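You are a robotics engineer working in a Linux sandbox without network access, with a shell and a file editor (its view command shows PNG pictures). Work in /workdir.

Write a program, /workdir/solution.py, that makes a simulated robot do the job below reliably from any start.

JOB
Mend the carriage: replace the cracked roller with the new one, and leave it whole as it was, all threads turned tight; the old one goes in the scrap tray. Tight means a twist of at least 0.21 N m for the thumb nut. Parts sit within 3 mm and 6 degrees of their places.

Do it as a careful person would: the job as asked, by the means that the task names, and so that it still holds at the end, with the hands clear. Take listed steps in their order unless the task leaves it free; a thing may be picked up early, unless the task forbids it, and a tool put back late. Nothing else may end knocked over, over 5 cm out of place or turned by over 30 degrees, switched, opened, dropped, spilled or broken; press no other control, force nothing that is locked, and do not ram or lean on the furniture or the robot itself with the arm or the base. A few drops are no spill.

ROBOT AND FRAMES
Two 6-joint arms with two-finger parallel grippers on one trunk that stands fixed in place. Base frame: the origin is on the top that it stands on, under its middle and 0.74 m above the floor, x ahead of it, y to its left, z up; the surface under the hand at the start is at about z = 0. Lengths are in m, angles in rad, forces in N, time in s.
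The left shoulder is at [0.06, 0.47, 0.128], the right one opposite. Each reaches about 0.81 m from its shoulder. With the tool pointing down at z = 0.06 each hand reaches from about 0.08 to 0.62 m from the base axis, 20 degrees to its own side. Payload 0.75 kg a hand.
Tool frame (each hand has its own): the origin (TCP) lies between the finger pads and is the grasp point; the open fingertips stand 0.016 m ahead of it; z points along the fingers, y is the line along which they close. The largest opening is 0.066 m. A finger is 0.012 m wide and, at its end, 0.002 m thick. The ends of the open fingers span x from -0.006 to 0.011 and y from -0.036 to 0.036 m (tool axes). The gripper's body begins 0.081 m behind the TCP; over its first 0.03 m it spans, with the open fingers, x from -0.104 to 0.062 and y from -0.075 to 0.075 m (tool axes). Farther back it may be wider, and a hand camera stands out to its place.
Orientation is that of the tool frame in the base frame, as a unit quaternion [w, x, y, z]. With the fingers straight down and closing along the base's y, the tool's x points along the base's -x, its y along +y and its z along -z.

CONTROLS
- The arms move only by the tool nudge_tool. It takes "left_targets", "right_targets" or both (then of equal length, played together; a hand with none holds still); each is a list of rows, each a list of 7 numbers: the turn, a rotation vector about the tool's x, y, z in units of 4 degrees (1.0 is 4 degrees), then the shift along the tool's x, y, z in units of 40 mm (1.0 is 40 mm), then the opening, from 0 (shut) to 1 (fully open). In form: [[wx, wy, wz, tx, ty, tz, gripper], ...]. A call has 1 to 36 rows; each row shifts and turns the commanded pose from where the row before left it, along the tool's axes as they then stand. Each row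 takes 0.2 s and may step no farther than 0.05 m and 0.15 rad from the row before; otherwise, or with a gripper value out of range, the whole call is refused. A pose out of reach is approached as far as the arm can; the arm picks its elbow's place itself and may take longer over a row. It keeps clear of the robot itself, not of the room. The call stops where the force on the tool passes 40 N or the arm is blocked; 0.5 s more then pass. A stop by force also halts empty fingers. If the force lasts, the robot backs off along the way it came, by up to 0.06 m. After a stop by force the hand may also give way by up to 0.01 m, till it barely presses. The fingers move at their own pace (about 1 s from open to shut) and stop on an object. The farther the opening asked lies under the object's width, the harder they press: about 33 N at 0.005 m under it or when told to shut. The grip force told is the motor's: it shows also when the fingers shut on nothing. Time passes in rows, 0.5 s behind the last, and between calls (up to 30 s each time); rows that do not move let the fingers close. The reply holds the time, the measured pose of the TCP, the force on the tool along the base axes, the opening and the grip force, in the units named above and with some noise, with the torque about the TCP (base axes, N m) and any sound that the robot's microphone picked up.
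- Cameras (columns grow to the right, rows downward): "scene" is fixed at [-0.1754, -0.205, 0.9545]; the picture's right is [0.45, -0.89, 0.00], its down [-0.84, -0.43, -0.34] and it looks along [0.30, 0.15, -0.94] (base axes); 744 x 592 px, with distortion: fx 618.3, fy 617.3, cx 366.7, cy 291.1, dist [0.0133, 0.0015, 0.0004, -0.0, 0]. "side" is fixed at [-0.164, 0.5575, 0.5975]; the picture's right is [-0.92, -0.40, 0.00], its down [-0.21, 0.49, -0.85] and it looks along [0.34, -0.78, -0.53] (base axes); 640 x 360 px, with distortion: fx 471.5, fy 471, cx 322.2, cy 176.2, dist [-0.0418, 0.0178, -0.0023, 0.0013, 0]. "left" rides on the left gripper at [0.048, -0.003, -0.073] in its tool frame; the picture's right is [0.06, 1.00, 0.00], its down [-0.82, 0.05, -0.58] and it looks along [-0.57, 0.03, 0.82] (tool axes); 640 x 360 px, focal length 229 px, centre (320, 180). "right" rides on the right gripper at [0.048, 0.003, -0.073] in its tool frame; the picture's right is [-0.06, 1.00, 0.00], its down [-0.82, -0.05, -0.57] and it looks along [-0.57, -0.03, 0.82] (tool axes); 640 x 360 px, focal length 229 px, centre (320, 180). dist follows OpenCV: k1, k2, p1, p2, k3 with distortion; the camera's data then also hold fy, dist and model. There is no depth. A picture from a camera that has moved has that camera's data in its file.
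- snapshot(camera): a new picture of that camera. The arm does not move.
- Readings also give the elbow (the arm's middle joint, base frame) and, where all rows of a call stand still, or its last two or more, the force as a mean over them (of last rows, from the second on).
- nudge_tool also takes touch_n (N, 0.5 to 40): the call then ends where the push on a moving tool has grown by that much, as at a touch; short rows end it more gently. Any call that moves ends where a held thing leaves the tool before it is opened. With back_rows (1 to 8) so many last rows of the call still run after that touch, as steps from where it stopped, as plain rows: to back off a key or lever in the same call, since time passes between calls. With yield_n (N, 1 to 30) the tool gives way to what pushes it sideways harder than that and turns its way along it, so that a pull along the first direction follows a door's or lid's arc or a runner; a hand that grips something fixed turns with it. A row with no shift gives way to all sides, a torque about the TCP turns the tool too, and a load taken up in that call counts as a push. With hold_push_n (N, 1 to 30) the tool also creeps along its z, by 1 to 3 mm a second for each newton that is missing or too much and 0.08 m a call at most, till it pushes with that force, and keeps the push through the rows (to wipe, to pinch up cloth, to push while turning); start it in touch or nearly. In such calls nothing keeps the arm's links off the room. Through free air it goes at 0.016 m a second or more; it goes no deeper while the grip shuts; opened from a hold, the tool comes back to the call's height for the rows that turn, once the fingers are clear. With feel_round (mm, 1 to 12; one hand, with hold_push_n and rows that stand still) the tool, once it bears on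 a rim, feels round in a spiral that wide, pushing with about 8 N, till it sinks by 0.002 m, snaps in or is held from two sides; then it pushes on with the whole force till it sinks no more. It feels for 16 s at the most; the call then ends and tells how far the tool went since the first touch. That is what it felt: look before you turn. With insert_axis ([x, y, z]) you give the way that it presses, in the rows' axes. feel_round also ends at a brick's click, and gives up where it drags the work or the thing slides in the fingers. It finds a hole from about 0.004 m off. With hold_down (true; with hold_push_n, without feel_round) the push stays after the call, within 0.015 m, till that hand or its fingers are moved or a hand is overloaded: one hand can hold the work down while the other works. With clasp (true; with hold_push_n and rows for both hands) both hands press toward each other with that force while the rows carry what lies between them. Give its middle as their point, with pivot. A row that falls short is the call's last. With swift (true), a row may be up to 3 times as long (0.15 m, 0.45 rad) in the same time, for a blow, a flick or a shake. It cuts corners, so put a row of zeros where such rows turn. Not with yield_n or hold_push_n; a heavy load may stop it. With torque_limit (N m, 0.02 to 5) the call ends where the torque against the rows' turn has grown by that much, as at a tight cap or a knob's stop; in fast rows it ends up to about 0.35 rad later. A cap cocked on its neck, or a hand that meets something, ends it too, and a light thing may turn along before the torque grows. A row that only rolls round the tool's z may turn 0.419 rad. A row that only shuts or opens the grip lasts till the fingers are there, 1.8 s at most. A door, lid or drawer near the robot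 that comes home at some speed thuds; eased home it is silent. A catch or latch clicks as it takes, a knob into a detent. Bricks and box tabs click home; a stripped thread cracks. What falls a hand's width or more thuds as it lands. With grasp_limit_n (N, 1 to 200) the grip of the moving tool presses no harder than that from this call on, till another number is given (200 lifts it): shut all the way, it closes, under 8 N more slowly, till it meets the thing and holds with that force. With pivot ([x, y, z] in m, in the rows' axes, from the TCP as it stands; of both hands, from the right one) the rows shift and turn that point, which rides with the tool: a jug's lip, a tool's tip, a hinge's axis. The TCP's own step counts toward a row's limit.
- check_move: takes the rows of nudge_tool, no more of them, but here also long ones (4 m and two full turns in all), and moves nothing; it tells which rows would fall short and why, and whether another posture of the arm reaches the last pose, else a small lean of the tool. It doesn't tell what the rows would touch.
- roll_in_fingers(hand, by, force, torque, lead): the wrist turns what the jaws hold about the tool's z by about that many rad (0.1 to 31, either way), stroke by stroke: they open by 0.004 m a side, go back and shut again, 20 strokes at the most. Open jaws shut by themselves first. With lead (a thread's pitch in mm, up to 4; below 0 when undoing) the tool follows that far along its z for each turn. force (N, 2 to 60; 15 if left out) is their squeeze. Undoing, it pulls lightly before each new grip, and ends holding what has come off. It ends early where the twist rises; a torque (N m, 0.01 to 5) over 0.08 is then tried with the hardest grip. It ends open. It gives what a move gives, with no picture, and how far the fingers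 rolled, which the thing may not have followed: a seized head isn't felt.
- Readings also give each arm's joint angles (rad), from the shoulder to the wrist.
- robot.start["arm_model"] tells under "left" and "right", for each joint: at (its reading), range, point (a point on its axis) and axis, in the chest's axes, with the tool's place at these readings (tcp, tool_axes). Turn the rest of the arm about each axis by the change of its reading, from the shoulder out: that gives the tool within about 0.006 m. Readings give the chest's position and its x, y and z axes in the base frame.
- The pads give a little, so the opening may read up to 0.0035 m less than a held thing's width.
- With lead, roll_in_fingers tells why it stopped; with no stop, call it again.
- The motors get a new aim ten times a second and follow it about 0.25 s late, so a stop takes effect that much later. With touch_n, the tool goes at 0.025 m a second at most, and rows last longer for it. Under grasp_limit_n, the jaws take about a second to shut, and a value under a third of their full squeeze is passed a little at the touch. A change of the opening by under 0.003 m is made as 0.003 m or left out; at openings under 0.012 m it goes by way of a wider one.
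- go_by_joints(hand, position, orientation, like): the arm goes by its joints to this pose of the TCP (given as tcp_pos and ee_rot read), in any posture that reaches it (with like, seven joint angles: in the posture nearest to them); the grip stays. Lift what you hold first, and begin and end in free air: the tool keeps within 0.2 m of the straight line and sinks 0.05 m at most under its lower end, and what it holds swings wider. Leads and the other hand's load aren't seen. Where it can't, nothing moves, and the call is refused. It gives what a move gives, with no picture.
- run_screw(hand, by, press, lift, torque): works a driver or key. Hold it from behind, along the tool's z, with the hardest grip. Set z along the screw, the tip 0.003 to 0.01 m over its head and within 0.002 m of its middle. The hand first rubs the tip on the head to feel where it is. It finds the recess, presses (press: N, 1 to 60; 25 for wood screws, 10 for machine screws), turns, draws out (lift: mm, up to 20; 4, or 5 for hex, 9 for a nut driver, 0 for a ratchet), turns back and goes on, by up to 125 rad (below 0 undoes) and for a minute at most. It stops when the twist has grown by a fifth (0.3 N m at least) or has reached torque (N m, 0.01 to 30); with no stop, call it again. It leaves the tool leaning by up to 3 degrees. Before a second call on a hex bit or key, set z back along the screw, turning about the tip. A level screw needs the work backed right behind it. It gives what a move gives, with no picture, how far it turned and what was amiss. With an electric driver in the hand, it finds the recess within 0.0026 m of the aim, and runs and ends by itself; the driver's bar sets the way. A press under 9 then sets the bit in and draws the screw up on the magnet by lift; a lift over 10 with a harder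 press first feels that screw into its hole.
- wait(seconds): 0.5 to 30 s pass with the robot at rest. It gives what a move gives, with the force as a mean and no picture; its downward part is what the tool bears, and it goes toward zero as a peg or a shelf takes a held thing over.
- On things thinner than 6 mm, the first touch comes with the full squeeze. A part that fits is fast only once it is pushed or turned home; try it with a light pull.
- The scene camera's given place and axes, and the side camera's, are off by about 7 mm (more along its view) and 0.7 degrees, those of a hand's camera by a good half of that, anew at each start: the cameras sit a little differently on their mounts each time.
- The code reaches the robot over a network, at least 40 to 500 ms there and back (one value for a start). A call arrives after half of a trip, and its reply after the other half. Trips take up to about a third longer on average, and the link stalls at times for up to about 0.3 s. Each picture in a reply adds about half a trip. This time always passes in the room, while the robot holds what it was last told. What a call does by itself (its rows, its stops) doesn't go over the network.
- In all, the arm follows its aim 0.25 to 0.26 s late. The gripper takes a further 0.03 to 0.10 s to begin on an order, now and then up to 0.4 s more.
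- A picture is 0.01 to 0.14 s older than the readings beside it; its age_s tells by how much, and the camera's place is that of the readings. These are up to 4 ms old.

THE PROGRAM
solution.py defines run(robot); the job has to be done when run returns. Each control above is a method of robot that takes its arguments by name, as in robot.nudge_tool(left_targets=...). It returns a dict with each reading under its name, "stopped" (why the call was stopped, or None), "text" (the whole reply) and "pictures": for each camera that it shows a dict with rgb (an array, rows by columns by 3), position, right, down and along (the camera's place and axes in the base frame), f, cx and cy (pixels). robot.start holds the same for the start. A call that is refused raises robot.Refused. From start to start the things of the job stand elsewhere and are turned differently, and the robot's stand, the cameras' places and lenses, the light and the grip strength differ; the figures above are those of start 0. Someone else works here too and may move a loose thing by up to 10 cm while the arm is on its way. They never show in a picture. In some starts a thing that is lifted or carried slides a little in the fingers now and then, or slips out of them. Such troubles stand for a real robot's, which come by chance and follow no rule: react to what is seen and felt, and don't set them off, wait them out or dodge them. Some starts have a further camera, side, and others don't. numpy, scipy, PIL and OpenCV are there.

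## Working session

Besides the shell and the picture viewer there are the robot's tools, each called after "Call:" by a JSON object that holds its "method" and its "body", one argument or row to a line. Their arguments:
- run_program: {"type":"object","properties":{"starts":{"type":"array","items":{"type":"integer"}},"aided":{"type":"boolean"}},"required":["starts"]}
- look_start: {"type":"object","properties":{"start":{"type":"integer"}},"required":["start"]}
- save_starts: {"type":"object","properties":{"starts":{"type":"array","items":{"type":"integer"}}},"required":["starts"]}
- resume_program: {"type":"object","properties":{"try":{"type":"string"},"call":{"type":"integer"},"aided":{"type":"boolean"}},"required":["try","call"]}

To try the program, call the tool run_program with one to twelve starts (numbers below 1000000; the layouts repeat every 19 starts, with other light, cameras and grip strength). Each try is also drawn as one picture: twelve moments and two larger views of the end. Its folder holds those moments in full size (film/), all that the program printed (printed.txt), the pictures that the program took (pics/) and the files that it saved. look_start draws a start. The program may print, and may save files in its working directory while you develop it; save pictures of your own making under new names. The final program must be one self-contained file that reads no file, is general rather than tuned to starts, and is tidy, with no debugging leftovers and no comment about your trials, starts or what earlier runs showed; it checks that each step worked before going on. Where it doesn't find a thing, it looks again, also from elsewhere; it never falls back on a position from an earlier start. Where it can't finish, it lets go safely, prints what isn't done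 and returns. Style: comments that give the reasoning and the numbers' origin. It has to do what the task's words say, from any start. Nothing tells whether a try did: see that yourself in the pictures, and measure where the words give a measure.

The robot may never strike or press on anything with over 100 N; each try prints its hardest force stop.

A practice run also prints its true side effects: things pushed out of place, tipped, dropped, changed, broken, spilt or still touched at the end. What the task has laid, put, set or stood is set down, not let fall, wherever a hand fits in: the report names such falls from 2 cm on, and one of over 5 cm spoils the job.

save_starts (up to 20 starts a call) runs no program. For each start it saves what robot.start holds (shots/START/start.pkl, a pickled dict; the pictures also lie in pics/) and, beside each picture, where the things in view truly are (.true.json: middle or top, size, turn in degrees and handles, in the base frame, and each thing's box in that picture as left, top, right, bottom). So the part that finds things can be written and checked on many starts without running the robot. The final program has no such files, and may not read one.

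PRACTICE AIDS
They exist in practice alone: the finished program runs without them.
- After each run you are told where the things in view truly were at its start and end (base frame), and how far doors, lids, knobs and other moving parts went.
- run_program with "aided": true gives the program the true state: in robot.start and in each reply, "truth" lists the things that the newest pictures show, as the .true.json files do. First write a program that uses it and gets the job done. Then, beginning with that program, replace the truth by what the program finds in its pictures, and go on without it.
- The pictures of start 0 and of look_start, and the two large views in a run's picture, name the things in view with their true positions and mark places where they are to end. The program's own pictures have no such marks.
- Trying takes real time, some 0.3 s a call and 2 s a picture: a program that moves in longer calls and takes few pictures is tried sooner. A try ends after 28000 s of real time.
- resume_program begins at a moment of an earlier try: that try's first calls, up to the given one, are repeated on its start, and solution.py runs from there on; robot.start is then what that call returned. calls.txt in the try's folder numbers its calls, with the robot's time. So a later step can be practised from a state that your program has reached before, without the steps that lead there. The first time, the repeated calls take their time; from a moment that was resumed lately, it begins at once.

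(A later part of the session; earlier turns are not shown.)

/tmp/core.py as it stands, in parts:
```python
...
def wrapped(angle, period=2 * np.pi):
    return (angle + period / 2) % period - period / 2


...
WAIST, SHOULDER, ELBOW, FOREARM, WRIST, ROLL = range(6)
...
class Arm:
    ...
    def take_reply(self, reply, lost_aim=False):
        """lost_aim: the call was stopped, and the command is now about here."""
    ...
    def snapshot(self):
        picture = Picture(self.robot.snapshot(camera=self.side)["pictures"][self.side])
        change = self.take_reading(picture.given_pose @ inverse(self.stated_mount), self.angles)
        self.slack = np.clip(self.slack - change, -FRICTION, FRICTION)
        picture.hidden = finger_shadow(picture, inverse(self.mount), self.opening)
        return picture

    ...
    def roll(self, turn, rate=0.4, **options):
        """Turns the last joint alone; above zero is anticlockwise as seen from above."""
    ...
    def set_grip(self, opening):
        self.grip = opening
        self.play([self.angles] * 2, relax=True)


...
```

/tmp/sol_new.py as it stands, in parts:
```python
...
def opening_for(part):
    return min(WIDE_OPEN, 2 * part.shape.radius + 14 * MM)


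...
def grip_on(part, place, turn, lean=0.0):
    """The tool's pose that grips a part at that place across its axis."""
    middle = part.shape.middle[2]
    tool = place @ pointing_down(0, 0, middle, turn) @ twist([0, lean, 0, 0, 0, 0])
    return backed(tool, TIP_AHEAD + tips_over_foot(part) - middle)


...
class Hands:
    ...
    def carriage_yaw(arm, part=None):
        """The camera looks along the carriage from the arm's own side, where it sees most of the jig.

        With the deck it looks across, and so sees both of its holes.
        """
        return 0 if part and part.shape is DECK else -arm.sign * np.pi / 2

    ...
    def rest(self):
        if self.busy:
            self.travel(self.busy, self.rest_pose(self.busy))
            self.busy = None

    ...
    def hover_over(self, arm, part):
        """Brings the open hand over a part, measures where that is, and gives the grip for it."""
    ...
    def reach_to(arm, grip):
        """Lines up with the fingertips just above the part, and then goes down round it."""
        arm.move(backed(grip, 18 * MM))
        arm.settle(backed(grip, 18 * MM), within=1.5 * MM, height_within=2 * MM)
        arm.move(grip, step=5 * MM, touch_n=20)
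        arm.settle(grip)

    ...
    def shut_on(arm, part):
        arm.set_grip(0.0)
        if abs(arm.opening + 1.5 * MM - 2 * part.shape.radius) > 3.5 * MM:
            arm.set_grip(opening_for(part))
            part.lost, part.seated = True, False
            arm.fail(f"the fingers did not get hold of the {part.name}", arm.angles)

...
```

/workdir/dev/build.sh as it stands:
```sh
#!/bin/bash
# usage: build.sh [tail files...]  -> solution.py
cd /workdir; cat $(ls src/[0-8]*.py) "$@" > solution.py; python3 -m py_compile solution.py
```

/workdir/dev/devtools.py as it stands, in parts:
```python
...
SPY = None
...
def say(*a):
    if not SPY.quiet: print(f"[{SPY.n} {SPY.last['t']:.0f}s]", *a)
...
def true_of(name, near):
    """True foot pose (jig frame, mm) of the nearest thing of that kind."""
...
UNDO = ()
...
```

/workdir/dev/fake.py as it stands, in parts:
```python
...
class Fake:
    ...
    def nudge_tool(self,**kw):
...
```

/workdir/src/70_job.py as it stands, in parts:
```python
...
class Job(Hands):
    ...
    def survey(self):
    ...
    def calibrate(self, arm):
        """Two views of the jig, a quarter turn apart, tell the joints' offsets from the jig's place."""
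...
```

Call:
{"method": "run_program", "body": {
  "starts": [223,224,225,226,227,228,229,230,231,232,233,234],
  "aided": true
}}

```text
start 223: the program ran to its end; ended at 967 s after 619 calls; force stops 0; side effects: none; picture: runs/025_start223/film.png
truly, at the start (base frame, m): roller middle [0.166, 0.0, 0.026], turned -90.0 degrees; roller middle [0.214, 0.0, 0.026], turned -90.0 degrees; roller middle [0.3, -0.067, 0.008], turned -153.0 degrees; roller middle [0.214, -0.08, 0.026], turned -90.0 degrees; cup deck middle [0.19, -0.04, 0.044], turned -90.0 degrees; rubber buffer middle [0.19, 0.03, 0.05], turned -90.0 degrees; rubber buffer middle [0.19, -0.11, 0.05], turned -90.0 degrees; thumb nut middle [0.19, 0.03, 0.065], turned -90.0 degrees; thumb nut middle [0.19, -0.11, 0.065], turned -90.0 degrees; cracked roller middle [0.166, -0.08, 0.026], turned -90.0 degrees; w scrap top [0.129, -0.244, 0.004], turned 74.0 degrees; leaflet middle [0.501, -0.107, 0.133], turned -95.0 degrees; scrap tray middle [0.129, -0.244, 0.013], turned 74.0 degrees
truly, at the end (base frame, m): roller middle [0.166, 0.0, 0.026], turned -92.0 degrees; roller middle [0.214, 0.0, 0.026], turned -90.0 degrees; roller middle [0.166, -0.08, 0.026], turned 146.0 degrees; roller middle [0.214, -0.08, 0.026], turned -90.0 degrees; cup deck middle [0.19, -0.04, 0.044], turned -90.0 degrees; rubber buffer middle [0.19, 0.029, 0.05], turned -90.0 degrees; rubber buffer middle [0.19, -0.11, 0.05], turned -88.0 degrees; thumb nut middle [0.19, 0.03, 0.065], turned -171.0 degrees; thumb nut middle [0.19, -0.11, 0.065], turned 155.0 degrees; cracked roller middle [0.13, -0.245, 0.012], turned -30.0 degrees; w scrap top [0.129, -0.243, 0.004], turned 74.0 degrees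; scrap tray middle [0.129, -0.243, 0.013], turned 74.0 degrees; leaflet middle [0.501, -0.107, 0.133], turned -95.0 degrees; carriage chassis middle [0.19, -0.04, 0.035], turned -90.0 degrees
DONE call 619 sim 967.2 real 2704 cpu 25

start 224: the program ran to its end; ended at 1116 s after 650 calls; force stops 0; side effects: none; picture: runs/025_start224/film.png
truly, at the start (base frame, m): roller middle [0.166, 0.0, 0.026], turned -90.0 degrees; roller middle [0.214, 0.0, 0.026], turned -90.0 degrees; roller middle [0.016, -0.139, 0.008], turned 154.0 degrees; roller middle [0.214, -0.08, 0.026], turned -90.0 degrees; cup deck middle [0.19, -0.04, 0.044], turned -90.0 degrees; rubber buffer middle [0.19, 0.03, 0.05], turned -90.0 degrees; rubber buffer middle [0.19, -0.11, 0.05], turned -90.0 degrees; thumb nut middle [0.19, 0.03, 0.065], turned -90.0 degrees; thumb nut middle [0.19, -0.11, 0.065], turned -90.0 degrees; cracked roller middle [0.166, -0.08, 0.026], turned -90.0 degrees; w scrap top [0.061, -0.267, 0.004], turned 84.0 degrees; leaflet middle [0.416, -0.024, 0.133], turned -90.0 degrees; scrap tray middle [0.061, -0.267, 0.013], turned 84.0 degrees
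truly, at the end (base frame, m): roller middle [0.166, 0.0, 0.026], turned -88.0 degrees; roller middle [0.214, 0.0, 0.026], turned -88.0 degrees; roller middle [0.166, -0.08, 0.026], turned -135.0 degrees; roller middle [0.214, -0.08, 0.026], turned -88.0 degrees; cup deck middle [0.19, -0.04, 0.044], turned -90.0 degrees; rubber buffer middle [0.19, 0.031, 0.05], turned -101.0 degrees; rubber buffer middle [0.19, -0.11, 0.05], turned -89.0 degrees; thumb nut middle [0.19, 0.03, 0.065], turned 91.0 degrees; thumb nut middle [0.19, -0.11, 0.065], turned 152.0 degrees; cracked roller middle [0.063, -0.269, 0.012], turned -16.0 degrees; w scrap top [0.061, -0.267, 0.004], turned 84.0 degrees; scrap tray middle [0.061, -0.267, 0.013], turned 84.0 degrees; carriage chassis middle [0.19, -0.04, 0.035], turned -90.0 degrees; leaflet middle [0.416, -0.024, 0.133], turned -90.0 degrees
DONE call 650 sim 1116.2 real 3022 cpu 25

start 225: the program ran to its end; ended at 1032 s after 685 calls; force stops 0; side effects: none; picture: runs/025_start225/film.png
truly, at the start (base frame, m): roller middle [0.166, 0.1, 0.026], turned -90.0 degrees; roller middle [0.214, 0.1, 0.026], turned -90.0 degrees; roller middle [0.092, -0.121, 0.008], turned -180.0 degrees; roller middle [0.214, 0.02, 0.026], turned -90.0 degrees; cup deck middle [0.19, 0.06, 0.044], turned -90.0 degrees; rubber buffer middle [0.19, 0.13, 0.05], turned -90.0 degrees; rubber buffer middle [0.19, -0.01, 0.05], turned -90.0 degrees; thumb nut middle [0.19, 0.13, 0.065], turned -90.0 degrees; thumb nut middle [0.19, -0.01, 0.065], turned -90.0 degrees; cracked roller middle [0.166, 0.02, 0.026], turned -90.0 degrees; w scrap top [0.244, -0.176, 0.004], turned 126.0 degrees; leaflet middle [0.46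, -0.038, 0.133], turned -94.0 degrees; scrap tray middle [0.244, -0.176, 0.013], turned 126.0 degrees; carriage chassis middle [0.19, 0.06, 0.035], turned -90.0 degrees
truly, at the end (base frame, m): roller middle [0.166, 0.099, 0.026], turned -91.0 degrees; roller middle [0.214, 0.1, 0.026], turned -90.0 degrees; roller middle [0.167, 0.02, 0.026], turned -105.0 degrees; roller middle [0.214, 0.02, 0.026], turned -90.0 degrees; cup deck middle [0.189, 0.061, 0.044], turned -90.0 degrees; rubber buffer middle [0.19, 0.13, 0.05], turned -89.0 degrees; rubber buffer middle [0.191, -0.009, 0.05], turned -89.0 degrees; thumb nut middle [0.19, 0.13, 0.065], turned 75.0 degrees; thumb nut middle [0.19, -0.01, 0.065], turned 157.0 degrees; cracked roller middle [0.248, -0.173, 0.012], turned 19.0 degrees; w scrap top [0.244, -0.176, 0.004], turned 126.0 degrees; scrap tray middle [0.244, -0.176, 0.013], turned 126.0 degrees; green measure body middle [0.28, -0.725, 0.048], turned -102.0 degrees; carriage chassis middle [0.19, 0.06, 0.035], turned -90.0 degrees; red measure body middle [0.28, -0.815, 0.042], turned -82.0 degrees
DONE call 685 sim 1032.1 real 2970 cpu 27

start 226: the program ran to its end; ended at 1275 s after 697 calls; force stops 0; side effects: none; picture: runs/025_start226/film.png
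truly, at the start (base frame, m): roller middle [0.116, 0.0, 0.026], turned -90.0 degrees; roller middle [0.164, 0.0, 0.026], turned -90.0 degrees; roller middle [0.111, -0.251, 0.008], turned -39.0 degrees; roller middle [0.164, -0.08, 0.026], turned -90.0 degrees; cup deck middle [0.14, -0.04, 0.044], turned -90.0 degrees; rubber buffer middle [0.14, 0.03, 0.05], turned -90.0 degrees; rubber buffer middle [0.14, -0.11, 0.05], turned -90.0 degrees; thumb nut middle [0.14, 0.03, 0.065], turned -90.0 degrees; thumb nut middle [0.14, -0.11, 0.065], turned -90.0 degrees; cracked roller middle [0.116, -0.08, 0.026], turned -90.0 degrees; w scrap top [0.243, -0.29, 0.004], turned -113.0 degrees; scrap tray middle [0.243, -0.29, 0.013], turned -113.0 degrees; leaflet middle [0.417, 0.077, 0.133], turned -85.0 degrees
truly, at the end (base frame, m): roller middle [0.116, 0.0, 0.026], turned -90.0 degrees; roller middle [0.164, 0.0, 0.026], turned -90.0 degrees; roller middle [0.116, -0.08, 0.026], turned -41.0 degrees; roller middle [0.164, -0.08, 0.026], turned -90.0 degrees; cup deck middle [0.139, -0.039, 0.044], turned -90.0 degrees; rubber buffer middle [0.14, 0.031, 0.05], turned -60.0 degrees; rubber buffer middle [0.14, -0.11, 0.05], turned -99.0 degrees; thumb nut middle [0.14, 0.03, 0.065], turned 98.0 degrees; thumb nut middle [0.14, -0.11, 0.065], turned 114.0 degrees; cracked roller middle [0.246, -0.29, 0.012], turned -15.0 degrees; w scrap top [0.243, -0.29, 0.004], turned -113.0 degrees; scrap tray middle [0.243, -0.29, 0.013], turned -113.0 degrees; leaflet middle [0.417, 0.077, 0.133], turned -85.0 degrees; carriage chassis middle [0.14, -0.04, 0.035], turned -90.0 degrees; green measure body middle [0.23, -0.825, 0.048], turned -102.0 degrees
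DONE call 697 sim 1275.1 real 3422 cpu 26

start 227: the program ran to its end; ended at 977 s after 649 calls; force stops 0; side effects: none; picture: runs/025_start227/film.png
truly, at the start (base frame, m): roller middle [0.166, 0.1, 0.026], turned -90.0 degrees; roller middle [0.214, 0.1, 0.026], turned -90.0 degrees; roller middle [0.081, -0.168, 0.008], turned -70.0 degrees; roller middle [0.214, 0.02, 0.026], turned -90.0 degrees; cup deck middle [0.19, 0.06, 0.044], turned -90.0 degrees; rubber buffer middle [0.19, 0.13, 0.05], turned -90.0 degrees; rubber buffer middle [0.19, -0.01, 0.05], turned -90.0 degrees; thumb nut middle [0.19, 0.13, 0.065], turned -90.0 degrees; thumb nut middle [0.19, -0.01, 0.065], turned -90.0 degrees; cracked roller middle [0.166, 0.02, 0.026], turned -90.0 degrees; w scrap top [0.215, -0.254, 0.004], turned -94.0 degrees; leaflet middle [0.43, 0.164, 0.133], turned -70.0 degrees; carriage chassis middle [0.19, 0.06, 0.035], turned -90.0 degrees; scrap tray middle [0.215, -0.254, 0.013], turned -94.0 degrees
truly, at the end (base frame, m): roller middle [0.166, 0.1, 0.026], turned -88.0 degrees; roller middle [0.214, 0.1, 0.026], turned -90.0 degrees; roller middle [0.166, 0.02, 0.026], turned 81.0 degrees; roller middle [0.214, 0.02, 0.026], turned -88.0 degrees; cup deck middle [0.191, 0.059, 0.044], turned -90.0 degrees; rubber buffer middle [0.19, 0.13, 0.05], turned -89.0 degrees; rubber buffer middle [0.19, -0.01, 0.05], turned -106.0 degrees; thumb nut middle [0.19, 0.13, 0.065], turned 27.0 degrees; thumb nut middle [0.19, -0.01, 0.065], turned 166.0 degrees; cracked roller middle [0.216, -0.257, 0.012], turned 2.0 degrees; w scrap top [0.215, -0.254, 0.004], turned -94.0 degrees; scrap tray middle [0.215, -0.254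, 0.013], turned -94.0 degrees; leaflet middle [0.43, 0.164, 0.133], turned -70.0 degrees; green measure body middle [0.28, -0.725, 0.048], turned -102.0 degrees; short sight glass middle [0.155, -0.76, 0.018], turned 90.0 degrees; carriage chassis middle [0.19, 0.06, 0.035], turned -90.0 degrees
DONE call 649 sim 977.0 real 2763 cpu 27

start 228: the program ran to its end; ended at 1010 s after 651 calls; force stops 0; side effects: none; picture: runs/025_start228/film.png
truly, at the start (base frame, m): roller middle [0.166, 0.1, 0.026], turned -90.0 degrees; roller middle [0.214, 0.1, 0.026], turned -90.0 degrees; roller middle [0.13, -0.077, 0.008], turned -24.0 degrees; roller middle [0.214, 0.02, 0.026], turned -90.0 degrees; cup deck middle [0.19, 0.06, 0.044], turned -90.0 degrees; rubber buffer middle [0.19, 0.13, 0.05], turned -90.0 degrees; rubber buffer middle [0.19, -0.01, 0.05], turned -90.0 degrees; thumb nut middle [0.19, 0.13, 0.065], turned -90.0 degrees; thumb nut middle [0.19, -0.01, 0.065], turned -90.0 degrees; cracked roller middle [0.166, 0.02, 0.026], turned -90.0 degrees; w scrap top [0.105, -0.311, 0.004], turned -115.0 degrees; leaflet middle [0.416, 0.025, 0.133], turned -94.0 degrees; carriage chassis middle [0.19, 0.06, 0.035], turned -90.0 degrees; scrap tray middle [0.105, -0.311, 0.013], turned -115.0 degrees
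truly, at the end (base frame, m): roller middle [0.166, 0.1, 0.026], turned -90.0 degrees; roller middle [0.214, 0.101, 0.026], turned -90.0 degrees; roller middle [0.166, 0.02, 0.026], turned 7.0 degrees; roller middle [0.214, 0.021, 0.026], turned -90.0 degrees; cup deck middle [0.191, 0.06, 0.044], turned -89.0 degrees; rubber buffer middle [0.19, 0.131, 0.05], turned -82.0 degrees; rubber buffer middle [0.19, -0.009, 0.05], turned 55.0 degrees; thumb nut middle [0.19, 0.13, 0.065], turned -12.0 degrees; thumb nut middle [0.19, -0.01, 0.065], turned 148.0 degrees; cracked roller middle [0.107, -0.309, 0.012], turned -31.0 degrees; w scrap top [0.105, -0.311, 0.004], turned -115.0 degrees; scrap tray middle [0.105, -0.311, 0.013], turned -115.0 degrees; green measure body middle [0.28, -0.725, 0.048], turned -102.0 degrees; carriage chassis middle [0.19, 0.06, 0.035], turned -90.0 degrees; red measure body middle [0.28, -0.815, 0.042], turned -82.0 degrees; leaflet middle [0.416, 0.025, 0.133], turned -94.0 degrees
DONE call 651 sim 1009.8 real 2924 cpu 29

start 229: the program ran to its end; ended at 899 s after 536 calls; force stops 0; side effects: none; picture: runs/025_start229/film.png
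truly, at the start (base frame, m): roller middle [0.166, 0.1, 0.026], turned -90.0 degrees; roller middle [0.214, 0.1, 0.026], turned -90.0 degrees; roller middle [0.252, -0.097, 0.008], turned -123.0 degrees; roller middle [0.214, 0.02, 0.026], turned -90.0 degrees; cup deck middle [0.19, 0.06, 0.044], turned -90.0 degrees; rubber buffer middle [0.19, 0.13, 0.05], turned -90.0 degrees; rubber buffer middle [0.19, -0.01, 0.05], turned -90.0 degrees; thumb nut middle [0.19, 0.13, 0.065], turned -90.0 degrees; thumb nut middle [0.19, -0.01, 0.065], turned -90.0 degrees; cracked roller middle [0.166, 0.02, 0.026], turned -90.0 degrees; w scrap top [0.288, -0.245, 0.004], turned -67.0 degrees; leaflet middle [0.46, 0.122, 0.133], turned -74.0 degrees; carriage chassis middle [0.19, 0.06, 0.035], turned -90.0 degrees; scrap tray middle [0.288, -0.245, 0.013], turned -67.0 degrees
truly, at the end (base frame, m): roller middle [0.167, 0.1, 0.026], turned -91.0 degrees; roller middle [0.214, 0.099, 0.026], turned -91.0 degrees; roller middle [0.166, 0.019, 0.026], turned -125.0 degrees; roller middle [0.214, 0.019, 0.026], turned -92.0 degrees; cup deck middle [0.19, 0.059, 0.044], turned -90.0 degrees; rubber buffer middle [0.191, 0.129, 0.05], turned -61.0 degrees; rubber buffer middle [0.189, -0.01, 0.05], turned -63.0 degrees; thumb nut middle [0.19, 0.13, 0.065], turned 77.0 degrees; thumb nut middle [0.19, -0.01, 0.065], turned 4.0 degrees; cracked roller middle [0.29, -0.247, 0.012], turned -150.0 degrees; w scrap top [0.288, -0.245, 0.004], turned -67.0 degrees; scrap tray middle [0.288, -0.245, 0.013], turned -67.0 degrees; green measure body middle [0.28, -0.725, 0.048], turned -102.0 degrees; leaflet middle [0.46, 0.122, 0.133], turned -74.0 degrees; short sight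 glass middle [0.155, -0.76, 0.018], turned 90.0 degrees; carriage chassis middle [0.19, 0.06, 0.035], turned -90.0 degrees
DONE call 536 sim 898.8 real 2463 cpu 26

start 230: the program ran to its end; ended at 901 s after 548 calls; force stops 0; side effects: none; picture: runs/025_start230/film.png
truly, at the start (base frame, m): roller middle [0.166, 0.1, 0.026], turned -90.0 degrees; roller middle [0.214, 0.1, 0.026], turned -90.0 degrees; roller middle [0.134, -0.087, 0.008], turned -109.0 degrees; roller middle [0.214, 0.02, 0.026], turned -90.0 degrees; cup deck middle [0.19, 0.06, 0.044], turned -90.0 degrees; rubber buffer middle [0.19, 0.13, 0.05], turned -90.0 degrees; rubber buffer middle [0.19, -0.01, 0.05], turned -90.0 degrees; thumb nut middle [0.19, 0.13, 0.065], turned -90.0 degrees; thumb nut middle [0.19, -0.01, 0.065], turned -90.0 degrees; cracked roller middle [0.166, 0.02, 0.026], turned -90.0 degrees; w scrap top [0.064, -0.232, 0.004], turned -61.0 degrees; leaflet middle [0.496, 0.018, 0.133], turned -98.0 degrees; carriage chassis middle [0.19, 0.06, 0.035], turned -90.0 degrees; scrap tray middle [0.064, -0.232, 0.013], turned -61.0 degrees
truly, at the end (base frame, m): roller middle [0.166, 0.1, 0.026], turned -90.0 degrees; roller middle [0.214, 0.1, 0.026], turned -92.0 degrees; roller middle [0.166, 0.021, 0.026], turned -96.0 degrees; roller middle [0.213, 0.02, 0.026], turned -90.0 degrees; cup deck middle [0.19, 0.06, 0.044], turned -91.0 degrees; rubber buffer middle [0.191, 0.13, 0.05], turned -105.0 degrees; rubber buffer middle [0.189, -0.01, 0.05], turned -91.0 degrees; thumb nut middle [0.19, 0.13, 0.065], turned 1.0 degrees; thumb nut middle [0.19, -0.01, 0.065], turned 59.0 degrees; cracked roller middle [0.065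, -0.234, 0.012], turned -135.0 degrees; w scrap top [0.064, -0.232, 0.004], turned -61.0 degrees; scrap tray middle [0.064, -0.232, 0.013], turned -61.0 degrees; green measure body middle [0.28, -0.725, 0.048], turned -102.0 degrees; carriage chassis middle [0.19, 0.06, 0.035], turned -90.0 degrees; red measure body middle [0.28, -0.815, 0.042], turned -82.0 degrees
DONE call 548 sim 901.0 real 2515 cpu 25

start 231: the program ran to its end; ended at 923 s after 583 calls; force stops 0; side effects: none; picture: runs/025_start231/film.png
truly, at the start (base frame, m): roller middle [0.166, 0.1, 0.026], turned -90.0 degrees; roller middle [0.214, 0.1, 0.026], turned -90.0 degrees; roller middle [0.082, 0.03, 0.008], turned 119.0 degrees; roller middle [0.214, 0.02, 0.026], turned -90.0 degrees; cup deck middle [0.19, 0.06, 0.044], turned -90.0 degrees; rubber buffer middle [0.19, 0.13, 0.05], turned -90.0 degrees; rubber buffer middle [0.19, -0.01, 0.05], turned -90.0 degrees; thumb nut middle [0.19, 0.13, 0.065], turned -90.0 degrees; thumb nut middle [0.19, -0.01, 0.065], turned -90.0 degrees; cracked roller middle [0.166, 0.02, 0.026], turned -90.0 degrees; w scrap top [0.119, -0.182, 0.004], turned 141.0 degrees; leaflet middle [0.435, 0.177, 0.133], turned -103.0 degrees; carriage chassis middle [0.19, 0.06, 0.035], turned -90.0 degrees; scrap tray middle [0.119, -0.182, 0.013], turned 141.0 degrees
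truly, at the end (base frame, m): roller middle [0.166, 0.1, 0.026], turned -89.0 degrees; roller middle [0.214, 0.1, 0.026], turned -90.0 degrees; roller middle [0.165, 0.02, 0.026], turned -180.0 degrees; roller middle [0.214, 0.02, 0.026], turned -89.0 degrees; cup deck middle [0.19, 0.06, 0.044], turned -90.0 degrees; rubber buffer middle [0.19, 0.13, 0.05], turned -71.0 degrees; rubber buffer middle [0.19, -0.009, 0.05], turned -103.0 degrees; thumb nut middle [0.19, 0.13, 0.065], turned 83.0 degrees; thumb nut middle [0.19, -0.01, 0.065], turned -11.0 degrees; cracked roller middle [0.117, -0.181, 0.012], turned -120.0 degrees; w scrap top [0.119, -0.182, 0.004], turned 141.0 degrees; leaflet middle [0.435, 0.177, 0.133], turned -103.0 degrees; scrap tray middle [0.119, -0.182, 0.013], turned 141.0 degrees; carriage chassis middle [0.19, 0.06, 0.035], turned -90.0 degrees
DONE call 583 sim 922.9 real 2525 cpu 30

start 232: the program ran to its end; ended at 1005 s after 558 calls; force stops 0; side effects: none; picture: runs/025_start232/film.png
truly, at the start (base frame, m): roller middle [0.166, 0.1, 0.026], turned -90.0 degrees; roller middle [0.214, 0.1, 0.026], turned -90.0 degrees; roller middle [0.297, 0.106, 0.008], turned -116.0 degrees; roller middle [0.214, 0.02, 0.026], turned -90.0 degrees; cup deck middle [0.19, 0.06, 0.044], turned -90.0 degrees; rubber buffer middle [0.19, 0.13, 0.05], turned -90.0 degrees; rubber buffer middle [0.19, -0.01, 0.05], turned -90.0 degrees; thumb nut middle [0.19, 0.13, 0.065], turned -90.0 degrees; thumb nut middle [0.19, -0.01, 0.065], turned -90.0 degrees; cracked roller middle [0.166, 0.02, 0.026], turned -90.0 degrees; w scrap top [0.261, -0.2, 0.004], turned -92.0 degrees; leaflet middle [0.486, 0.035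, 0.133], turned -87.0 degrees; scrap tray middle [0.261, -0.2, 0.013], turned -92.0 degrees; carriage chassis middle [0.19, 0.06, 0.035], turned -90.0 degrees
truly, at the end (base frame, m): roller middle [0.166, 0.1, 0.026], turned -91.0 degrees; roller middle [0.215, 0.1, 0.026], turned -91.0 degrees; roller middle [0.166, 0.02, 0.026], turned -57.0 degrees; roller middle [0.214, 0.02, 0.026], turned -91.0 degrees; cup deck middle [0.19, 0.06, 0.044], turned -91.0 degrees; rubber buffer middle [0.19, 0.131, 0.05], turned -90.0 degrees; rubber buffer middle [0.189, -0.01, 0.05], turned -90.0 degrees; thumb nut middle [0.19, 0.13, 0.065], turned 21.0 degrees; thumb nut middle [0.19, -0.01, 0.065], turned 49.0 degrees; cracked roller middle [0.263, -0.199, 0.012], turned -166.0 degrees; w scrap top [0.261, -0.2, 0.004], turned -92.0 degrees; scrap tray middle [0.261, -0.2, 0.013], turned -92.0 degrees; carriage chassis middle [0.19, 0.06, 0.035], turned -90.0 degrees
DONE call 558 sim 1004.5 real 2592 cpu 25

start 233: the program ran to its end; ended at 974 s after 616 calls; force stops 0; side effects: none; picture: runs/025_start233/film.png
truly, at the start (base frame, m): roller middle [0.166, 0.05, 0.026], turned -90.0 degrees; roller middle [0.214, 0.05, 0.026], turned -90.0 degrees; roller middle [0.173, -0.246, 0.008], turned -166.0 degrees; roller middle [0.214, -0.03, 0.026], turned -90.0 degrees; cup deck middle [0.19, 0.01, 0.044], turned -90.0 degrees; rubber buffer middle [0.19, 0.08, 0.05], turned -90.0 degrees; rubber buffer middle [0.19, -0.06, 0.05], turned -90.0 degrees; thumb nut middle [0.19, 0.08, 0.065], turned -90.0 degrees; thumb nut middle [0.19, -0.06, 0.065], turned -90.0 degrees; cracked roller middle [0.166, -0.03, 0.026], turned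 -90.0 degrees; w scrap top [0.256, -0.372, 0.004], turned -90.0 degrees; scrap tray middle [0.256, -0.372, 0.013], turned -90.0 degrees; leaflet middle [0.389, -0.004, 0.133], turned -79.0 degrees
truly, at the end (base frame, m): roller middle [0.166, 0.05, 0.026], turned -89.0 degrees; roller middle [0.214, 0.05, 0.026], turned -90.0 degrees; roller middle [0.166, -0.03, 0.026], turned -165.0 degrees; roller middle [0.214, -0.03, 0.026], turned -90.0 degrees; cup deck middle [0.191, 0.01, 0.044], turned -90.0 degrees; rubber buffer middle [0.19, 0.08, 0.05], turned -90.0 degrees; rubber buffer middle [0.19, -0.06, 0.05], turned -90.0 degrees; thumb nut middle [0.19, 0.08, 0.065], turned 170.0 degrees; thumb nut middle [0.19, -0.06, 0.065], turned -8.0 degrees; cracked roller middle [0.255, -0.374, 0.012], turned -165.0 degrees; w scrap top [0.256, -0.372, 0.004], turned -90.0 degrees; scrap tray middle [0.256, -0.372, 0.013], turned -90.0 degrees; green measure body middle [0.28, -0.775, 0.048], turned -102.0 degrees; short sight glass middle [0.155, -0.81, 0.018], turned 90.0 degrees
DONE call 616 sim 973.9 real 2641 cpu 30

start 234: the program ran to its end; ended at 1000 s after 600 calls; force stops 0; side effects: none; picture: runs/025_start234/film.png
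truly, at the start (base frame, m): roller middle [0.166, 0.0, 0.026], turned -90.0 degrees; roller middle [0.214, 0.0, 0.026], turned -90.0 degrees; roller middle [0.217, -0.223, 0.008], turned 40.0 degrees; roller middle [0.214, -0.08, 0.026], turned -90.0 degrees; cup deck middle [0.19, -0.04, 0.044], turned -90.0 degrees; rubber buffer middle [0.19, 0.03, 0.05], turned -90.0 degrees; rubber buffer middle [0.19, -0.11, 0.05], turned -90.0 degrees; thumb nut middle [0.19, 0.03, 0.065], turned -90.0 degrees; thumb nut middle [0.19, -0.11, 0.065], turned -90.0 degrees; cracked roller middle [0.166, -0.08, 0.026], turned -90.0 degrees; w scrap top [0.041, -0.154, 0.004], turned -72.0 degrees; leaflet middle [0.449, -0.03, 0.133], turned -71.0 degrees; carriage chassis middle [0.19, -0.04, 0.035], turned -90.0 degrees; scrap tray middle [0.041, -0.154, 0.013], turned -72.0 degrees
truly, at the end (base frame, m): roller middle [0.167, 0.0, 0.026], turned -90.0 degrees; roller middle [0.215, 0.0, 0.026], turned -90.0 degrees; roller middle [0.166, -0.08, 0.026], turned 24.0 degrees; roller middle [0.214, -0.08, 0.026], turned -90.0 degrees; cup deck middle [0.19, -0.041, 0.044], turned -90.0 degrees; rubber buffer middle [0.191, 0.029, 0.05], turned -90.0 degrees; rubber buffer middle [0.19, -0.111, 0.05], turned -88.0 degrees; thumb nut middle [0.19, 0.03, 0.065], turned 62.0 degrees; thumb nut middle [0.19, -0.11, 0.065], turned 62.0 degrees; cracked roller middle [0.044, -0.155, 0.012], turned -152.0 degrees; w scrap top [0.041, -0.154, 0.004], turned -72.0 degrees; scrap tray middle [0.041, -0.154, 0.013], turned -72.0 degrees; carriage chassis middle [0.19, -0.04, 0.035], turned -90.0 degrees; green measure body middle [0.28, -0.825, 0.048], turned -102.0 degrees
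DONE call 600 sim 1000.2 real 2789 cpu 28
```

```bash
cd /workdir; grep -E "trying|twists|UNDO" runs/025_start*/log.txt | sed -e 's/runs.025_start//' -e 's/log.txt://' -e 's/true.*//' -e 's/  */ /g' | cut -c1-230
```

```text
223/[58 86s] UNDO before [ 0.03 -0.16 -0.13 -0.08 -0.16 -0.08 -0.06 -0.08 -0.04 -0.08 -0.12 -0.09 -0.13 -0.05 -0.08 -0.11 -0.1 -0.08 -0.09 -0.04 -0.11 -0.08 -0.06 -0.11 -0.12 -0.07 -0.09 -0.09 -0.09 -0.09 -0.09]
223/[472 757s] twists [0.14 0.14 0.43 0.55 0.53] 
223/[576 916s] twists [0.1 0.31 0.46 0.55] 
223/[615 958s] UNDO after [ 0.03 -0.3 -0.5 -0.44 -0.46 -0.42 -0.41 -0.45 -0.48 -0.33 -0.33 -0.46 -0.44 -0.34 -0.39 -0.41 -0.24 -0.38 -0.21 -0.34 -0.3 -0.33 -0.2 -0.34 -0.05 -0.31 -0.26 -0.11 -0.27 -0.12 -0.06]
224/[58 96s] UNDO before [-0.05 -0.1 -0.13 -0.04 -0.12 -0.05 -0.12 -0.07 -0.1 -0.09 -0.06 -0.03 -0.07 -0.11 -0.04 -0.04 -0.12 -0.09 -0.08 -0.08 -0.04 -0.08 -0.06 -0.04 -0.06 -0.03 -0.04 -0.06 -0.09 -0.05 -0.03]
224/[521 900s] twists [0.25 0.14 0.17 0.24 0.36 0.39 0.43] 
224/[604 1054s] twists [0.13 0.21 0.18 0.36 0.22 0.4 0.25 0.52] 
224/[646 1106s] UNDO after [-0.02 -0.22 -0.19 -0.17 -0.3 -0.19 -0.27 -0.17 -0.25 -0.24 -0.18 -0.13 -0.14 -0.11 -0.17 -0.12 -0.21 -0.12 -0.13 -0.1 -0.14 -0.1 -0.18 -0.1 -0.12 -0.12 -0.08 -0.16 -0.14 -0.18 -0.18]
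225/[53 80s] UNDO before [-0.01 -0.16 -0.15 -0.16 -0.1 -0.09 -0.12 -0.09 -0.09 -0.06 -0.1 -0.07 -0.11 -0.11 -0.08 -0.05 -0.12 -0.07 -0.09 -0.06 -0.03 -0.07 -0.07 -0.1 -0.09 -0.06 -0.05 -0.05 -0.02 -0.11 -0.09]
225/[551 836s] twists [0.28 0.38 0.45 0.53] 
225/[642 981s] twists [0.53 0.51 0.49] 
225/[681 1023s] UNDO after [-0.04 -0.43 -0.43 -0.44 -0.4 -0.4 -0.44 -0.39 -0.41 -0.21 -0.31 -0.34 -0.37 -0.27 -0.25 -0.16 -0.15 -0.16 -0.11 -0.06 -0.08 -0.12 -0.11 -0.17 -0.07 -0.11 -0.12 -0.21 -0.08 -0.08 -0.08]
226/[56 101s] UNDO before [-0.01 -0.15 -0.14 -0.15 -0.15 -0.1 -0.06 -0.13 -0.1 -0.14 -0.07 -0.11 -0.05 -0.06 -0.09 -0.13 -0.11 -0.1 -0.06 -0.08 -0.06 -0.13 -0.08 -0.05 -0.08 -0.07 -0.11 -0.09 -0.07 -0.05 -0.1 ]
226/[544 1008s] twists [0.35 0.35 0.27 0.35 0.22 0.26 0.24 0.29 0.35 0.35 0.4 0.31 0.52] 
226/[653 1209s] twists [0.32 0.47 0.26 0.52] 
226/[693 1265s] UNDO after [ 0. -0.31 -0.4 -0.45 -0.5 -0.52 -0.54 -0.49 -0.45 -0.5 -0.49 -0.42 -0.44 -0.45 -0.42 -0.35 -0.24 -0.42 -0.5 -0.32 -0.37 -0.36 -0.34 -0.36 -0.37 -0.27 -0.42 -0.46 -0.31 -0.56 -0.73]
227/[53 78s] UNDO before [ 0.03 -0.09 -0.1 -0.15 -0.17 -0.1 -0.14 -0.13 -0.09 -0.1 -0.05 -0.07 -0.11 -0.11 -0.06 -0.07 -0.07 -0.06 -0.1 -0.09 -0.04 -0.03 -0.09 -0.06 -0.07 -0.08 -0.07 -0.06 -0.05 -0.02 -0.06]
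227/[512 780s] twists [0.2 0.24 0.46 0.33 0.33 0.29 0.48 0.46] 
227/[602 923s] twists [0.37 0.36 0.32 0.21 0.19 0.29 0.39 0.45 0.48] 
227/[645 968s] UNDO after [-0.01 -0.33 -0.38 -0.35 -0.12 -0.27 -0.36 -0.2 -0.14 -0.14 -0.14 -0.14 -0.1 -0.16 -0.13 -0.18 -0.1 -0.2 -0.1 -0.13 -0.17 -0.09 -0.11 -0.15 -0.16 -0.15 -0.09 -0.14 -0.15 -0.07 -0.1 ]
228/[54 80s] UNDO before [ 0.02 -0.14 -0.11 -0.1 -0.08 -0.03 -0.09 -0.1 -0.12 -0.06 -0.08 -0.04 -0.13 -0.04 -0.09 -0.1 -0.08 -0.04 -0.1 -0.05 -0.07 -0.05 -0.07 -0.03 -0.07 -0.04 -0.02 -0.03 -0.03 -0.01 -0.06]
228/the right buffer does not show where it was; trying again
228/[517 816s] twists [0.16 0.3 0.22 0.45 0.56] 
228/[608 959s] twists [0.24 0.15 0.2 0.37 0.13 0.26 0.15 0.5 0.19 0.24 0.51 0.24 0.5 ] 
228/[647 1001s] UNDO after [-0.07 -0.37 -0.43 -0.36 -0.41 -0.4 -0.37 -0.35 -0.32 -0.28 -0.23 -0.11 -0.26 -0.26 -0.2 -0.24 -0.15 -0.17 -0.2 -0.22 -0.09 -0.09 -0.08 -0.16 -0.17 -0.21 -0.13 -0.08 -0.15 -0.07 -0.07]
229/the right buffer slipped out of the fingers; trying again
229/[433 730s] twists [0.06 0.16 0.25 0.31 0.39 0.52] 
229/[533 892s] twists [0.58 0.52 0.47] 
230/[459 751s] twists [0.27 0.35 0.3 0.33 0.31 0.16 0.26 0.22 0.13 0.15 0.13 0.22 0.34 0.16 0.18 0.44 0.22 0.53] 
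230/[545 894s] twists [0.21 0.2 0.2 0.3 0.42 0.51] 
231/the left buffer has slid in the fingers; trying again
231/[492 777s] twists [0.4 0.44 0.41] 
231/[580 916s] twists [0.17 0.12 0.19 0.25 0.31 0.26 0.37 0.22 0.41 0.42 0.45] 
232/[468 839s] twists [0.48 0.45 0.43] 
232/[555 997s] twists [0.4 0.48 0.36] 
233/the left arm was stopped: left hand out of reach, approached as far as the arm can; trying again
233/[507 812s] twists [0.31 0.12 0.19 0.15 0.14 0.16 0.14 0.41 0.22 0.3 0.46 0.47] 
233/[613 966s] twists [0.35 0.16 0.34 0.23 0.15 0.07 0.23 0.19 0.36 0.37 0.51] 
234/the right thumb nut does not show where it was; trying again
234/[491 816s] twists [0.3 0.19 0.1 0.41 0.56 0.22] 
234/the left thumb nut has slid in the fingers; trying again
234/[597 992s] twists [0.23 0.31 0.47 0.1 0.19 0.51 0.47] 
```

```bash
cd /workdir && cat > /tmp/exp.py <<'EOF'
DROP_CHANCE = 0.0; UNDO = ()
def nut_yaw(arm):
    SPY.snapshot(camera=arm.side); t = true_of('nut', arm.tool); return float(t.split()[-1])
def series(arm, label, step, n):
    y0, a0 = nut_yaw(arm), arm.angles[ROLL]; rows = []
    for _ in range(n):
        arm.roll(step); t1 = arm.torque[2]
        r = SPY.nudge_tool(**{arm.side + '_targets': [[0] * 7] * 4}); arm.take_reply(r)
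        rows.append((np.degrees(arm.sign * (arm.angles[ROLL] - a0)), wrapped(nut_yaw(arm) - y0, 360), t1, arm.torque[2], arm.opening * 1000))
    say(label, y0)
    for name, r in zip(('wrist', 'nut  ', 'T    ', 'Tmean', 'open '), np.array(rows).T): say('ROW', name, ' '.join(f'{v:5.2f}' if 'T' in name else f'{v:5.1f}' for v in r))
def main(spy):
    JOB.survey(); arm = JOB.arms[-1]; nut = JOB.bench.nuts[-1]; JOB.calibrate(arm)
    def grab():
        arm.set_grip(opening_for(nut)); JOB.reach_to(arm, grip_on(nut, nut.seat, JOB.carriage_yaw(arm))); JOB.shut_on(arm, nut)
    JOB.hover_over(arm, nut); grab()
    series(arm, 'ROW undo', 0.05, 14); grab()
    series(arm, 'ROW tighten', -0.05, 20); grab()
    series(arm, 'ROW tighten more', -0.05, 20); grab()
    series(arm, 'ROW undo', 0.05, 20); grab()
    series(arm, 'ROW undo more', 0.05, 10)
    arm.set_grip(opening_for(nut)); JOB.rest()
EOF
dev/build.sh dev/devtools.py /tmp/exp.py
```

```text
(no output)
```

Call:
{"method": "run_program", "body": {
  "starts": [224,226,228],
  "aided": true
}}

```text
start 224: the program ran to its end; ended at 348 s after 304 calls; force stops 0; side effects: none; picture: runs/026_start224/film.png
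truly, at the start (base frame, m): roller middle [0.166, 0.0, 0.026], turned -90.0 degrees; roller middle [0.214, 0.0, 0.026], turned -90.0 degrees; roller middle [0.016, -0.139, 0.008], turned 154.0 degrees; roller middle [0.214, -0.08, 0.026], turned -90.0 degrees; cup deck middle [0.19, -0.04, 0.044], turned -90.0 degrees; rubber buffer middle [0.19, 0.03, 0.05], turned -90.0 degrees; rubber buffer middle [0.19, -0.11, 0.05], turned -90.0 degrees; thumb nut middle [0.19, 0.03, 0.065], turned -90.0 degrees; thumb nut middle [0.19, -0.11, 0.065], turned -90.0 degrees; cracked roller middle [0.166, -0.08, 0.026], turned -90.0 degrees; w scrap top [0.061, -0.267, 0.004], turned 84.0 degrees; leaflet middle [0.416, -0.024, 0.133], turned -90.0 degrees; scrap tray middle [0.061, -0.267, 0.013], turned 84.0 degrees
truly, at the end (base frame, m): roller middle [0.166, 0.0, 0.026], turned -90.0 degrees; roller middle [0.214, 0.0, 0.026], turned -90.0 degrees; roller middle [0.016, -0.139, 0.008], turned 154.0 degrees; roller middle [0.214, -0.08, 0.026], turned -90.0 degrees; cup deck middle [0.19, -0.04, 0.044], turned -90.0 degrees; rubber buffer middle [0.19, 0.03, 0.05], turned -90.0 degrees; rubber buffer middle [0.19, -0.11, 0.05], turned -90.0 degrees; thumb nut middle [0.19, 0.03, 0.065], turned -90.0 degrees; thumb nut middle [0.19, -0.11, 0.065], turned -55.0 degrees; cracked roller middle [0.166, -0.08, 0.026], turned -90.0 degrees; w scrap top [0.061, -0.267, 0.004], turned 84.0 degrees; scrap tray middle [0.061, -0.267, 0.013], turned 84.0 degrees; carriage chassis middle [0.19, -0.04, 0.035], turned -90.0 degrees; leaflet middle [0.416, -0.024, 0.133], turned -90.0 degrees
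DONE call 304 sim 348.2 real 1254 cpu 9

start 226: the program ran to its end; ended at 393 s after 303 calls; force stops 0; side effects: none; picture: runs/026_start226/film.png
truly, at the start (base frame, m): roller middle [0.116, 0.0, 0.026], turned -90.0 degrees; roller middle [0.164, 0.0, 0.026], turned -90.0 degrees; roller middle [0.111, -0.251, 0.008], turned -39.0 degrees; roller middle [0.164, -0.08, 0.026], turned -90.0 degrees; cup deck middle [0.14, -0.04, 0.044], turned -90.0 degrees; rubber buffer middle [0.14, 0.03, 0.05], turned -90.0 degrees; rubber buffer middle [0.14, -0.11, 0.05], turned -90.0 degrees; thumb nut middle [0.14, 0.03, 0.065], turned -90.0 degrees; thumb nut middle [0.14, -0.11, 0.065], turned -90.0 degrees; cracked roller middle [0.116, -0.08, 0.026], turned -90.0 degrees; w scrap top [0.243, -0.29, 0.004], turned -113.0 degrees; scrap tray middle [0.243, -0.29, 0.013], turned -113.0 degrees; leaflet middle [0.417, 0.077, 0.133], turned -85.0 degrees
truly, at the end (base frame, m): roller middle [0.116, 0.0, 0.026], turned -90.0 degrees; roller middle [0.164, 0.0, 0.026], turned -90.0 degrees; roller middle [0.111, -0.251, 0.008], turned -39.0 degrees; roller middle [0.164, -0.08, 0.026], turned -90.0 degrees; cup deck middle [0.14, -0.04, 0.044], turned -90.0 degrees; rubber buffer middle [0.14, 0.03, 0.05], turned -90.0 degrees; rubber buffer middle [0.14, -0.11, 0.05], turned -90.0 degrees; thumb nut middle [0.14, 0.03, 0.065], turned -90.0 degrees; thumb nut middle [0.14, -0.11, 0.065], turned -55.0 degrees; cracked roller middle [0.116, -0.08, 0.026], turned -90.0 degrees; w scrap top [0.243, -0.29, 0.004], turned -113.0 degrees; scrap tray middle [0.243, -0.29, 0.013], turned -113.0 degrees; leaflet middle [0.417, 0.077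, 0.133], turned -85.0 degrees; carriage chassis middle [0.14, -0.04, 0.035], turned -90.0 degrees; green measure body middle [0.23, -0.825, 0.048], turned -102.0 degrees
DONE call 303 sim 392.9 real 1471 cpu 9

start 228: the program ran to its end; ended at 287 s after 307 calls; force stops 0; side effects: none; picture: runs/026_start228/film.png
truly, at the start (base frame, m): roller middle [0.166, 0.1, 0.026], turned -90.0 degrees; roller middle [0.214, 0.1, 0.026], turned -90.0 degrees; roller middle [0.13, -0.077, 0.008], turned -24.0 degrees; roller middle [0.214, 0.02, 0.026], turned -90.0 degrees; cup deck middle [0.19, 0.06, 0.044], turned -90.0 degrees; rubber buffer middle [0.19, 0.13, 0.05], turned -90.0 degrees; rubber buffer middle [0.19, -0.01, 0.05], turned -90.0 degrees; thumb nut middle [0.19, 0.13, 0.065], turned -90.0 degrees; thumb nut middle [0.19, -0.01, 0.065], turned -90.0 degrees; cracked roller middle [0.166, 0.02, 0.026], turned -90.0 degrees; w scrap top [0.105, -0.311, 0.004], turned -115.0 degrees; leaflet middle [0.416, 0.025, 0.133], turned -94.0 degrees; carriage chassis middle [0.19, 0.06, 0.035], turned -90.0 degrees; scrap tray middle [0.105, -0.311, 0.013], turned -115.0 degrees
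truly, at the end (base frame, m): roller middle [0.166, 0.1, 0.026], turned -90.0 degrees; roller middle [0.214, 0.1, 0.026], turned -90.0 degrees; roller middle [0.13, -0.077, 0.008], turned -24.0 degrees; roller middle [0.214, 0.02, 0.026], turned -90.0 degrees; cup deck middle [0.19, 0.06, 0.044], turned -90.0 degrees; rubber buffer middle [0.19, 0.13, 0.05], turned -90.0 degrees; rubber buffer middle [0.19, -0.01, 0.05], turned -90.0 degrees; thumb nut middle [0.19, 0.13, 0.065], turned -90.0 degrees; thumb nut middle [0.19, -0.01, 0.065], turned -54.0 degrees; cracked roller middle [0.166, 0.02, 0.026], turned -90.0 degrees; w scrap top [0.105, -0.311, 0.004], turned -115.0 degrees; scrap tray middle [0.105, -0.311, 0.013], turned -115.0 degrees; green measure body middle [0.28, -0.725, 0.048], turned -102.0 degrees; carriage chassis middle [0.19, 0.06, 0.035], turned -90.0 degrees; red measure body middle [0.28, -0.815, 0.042], turned -82.0 degrees
DONE call 307 sim 286.9 real 1071 cpu 9
```

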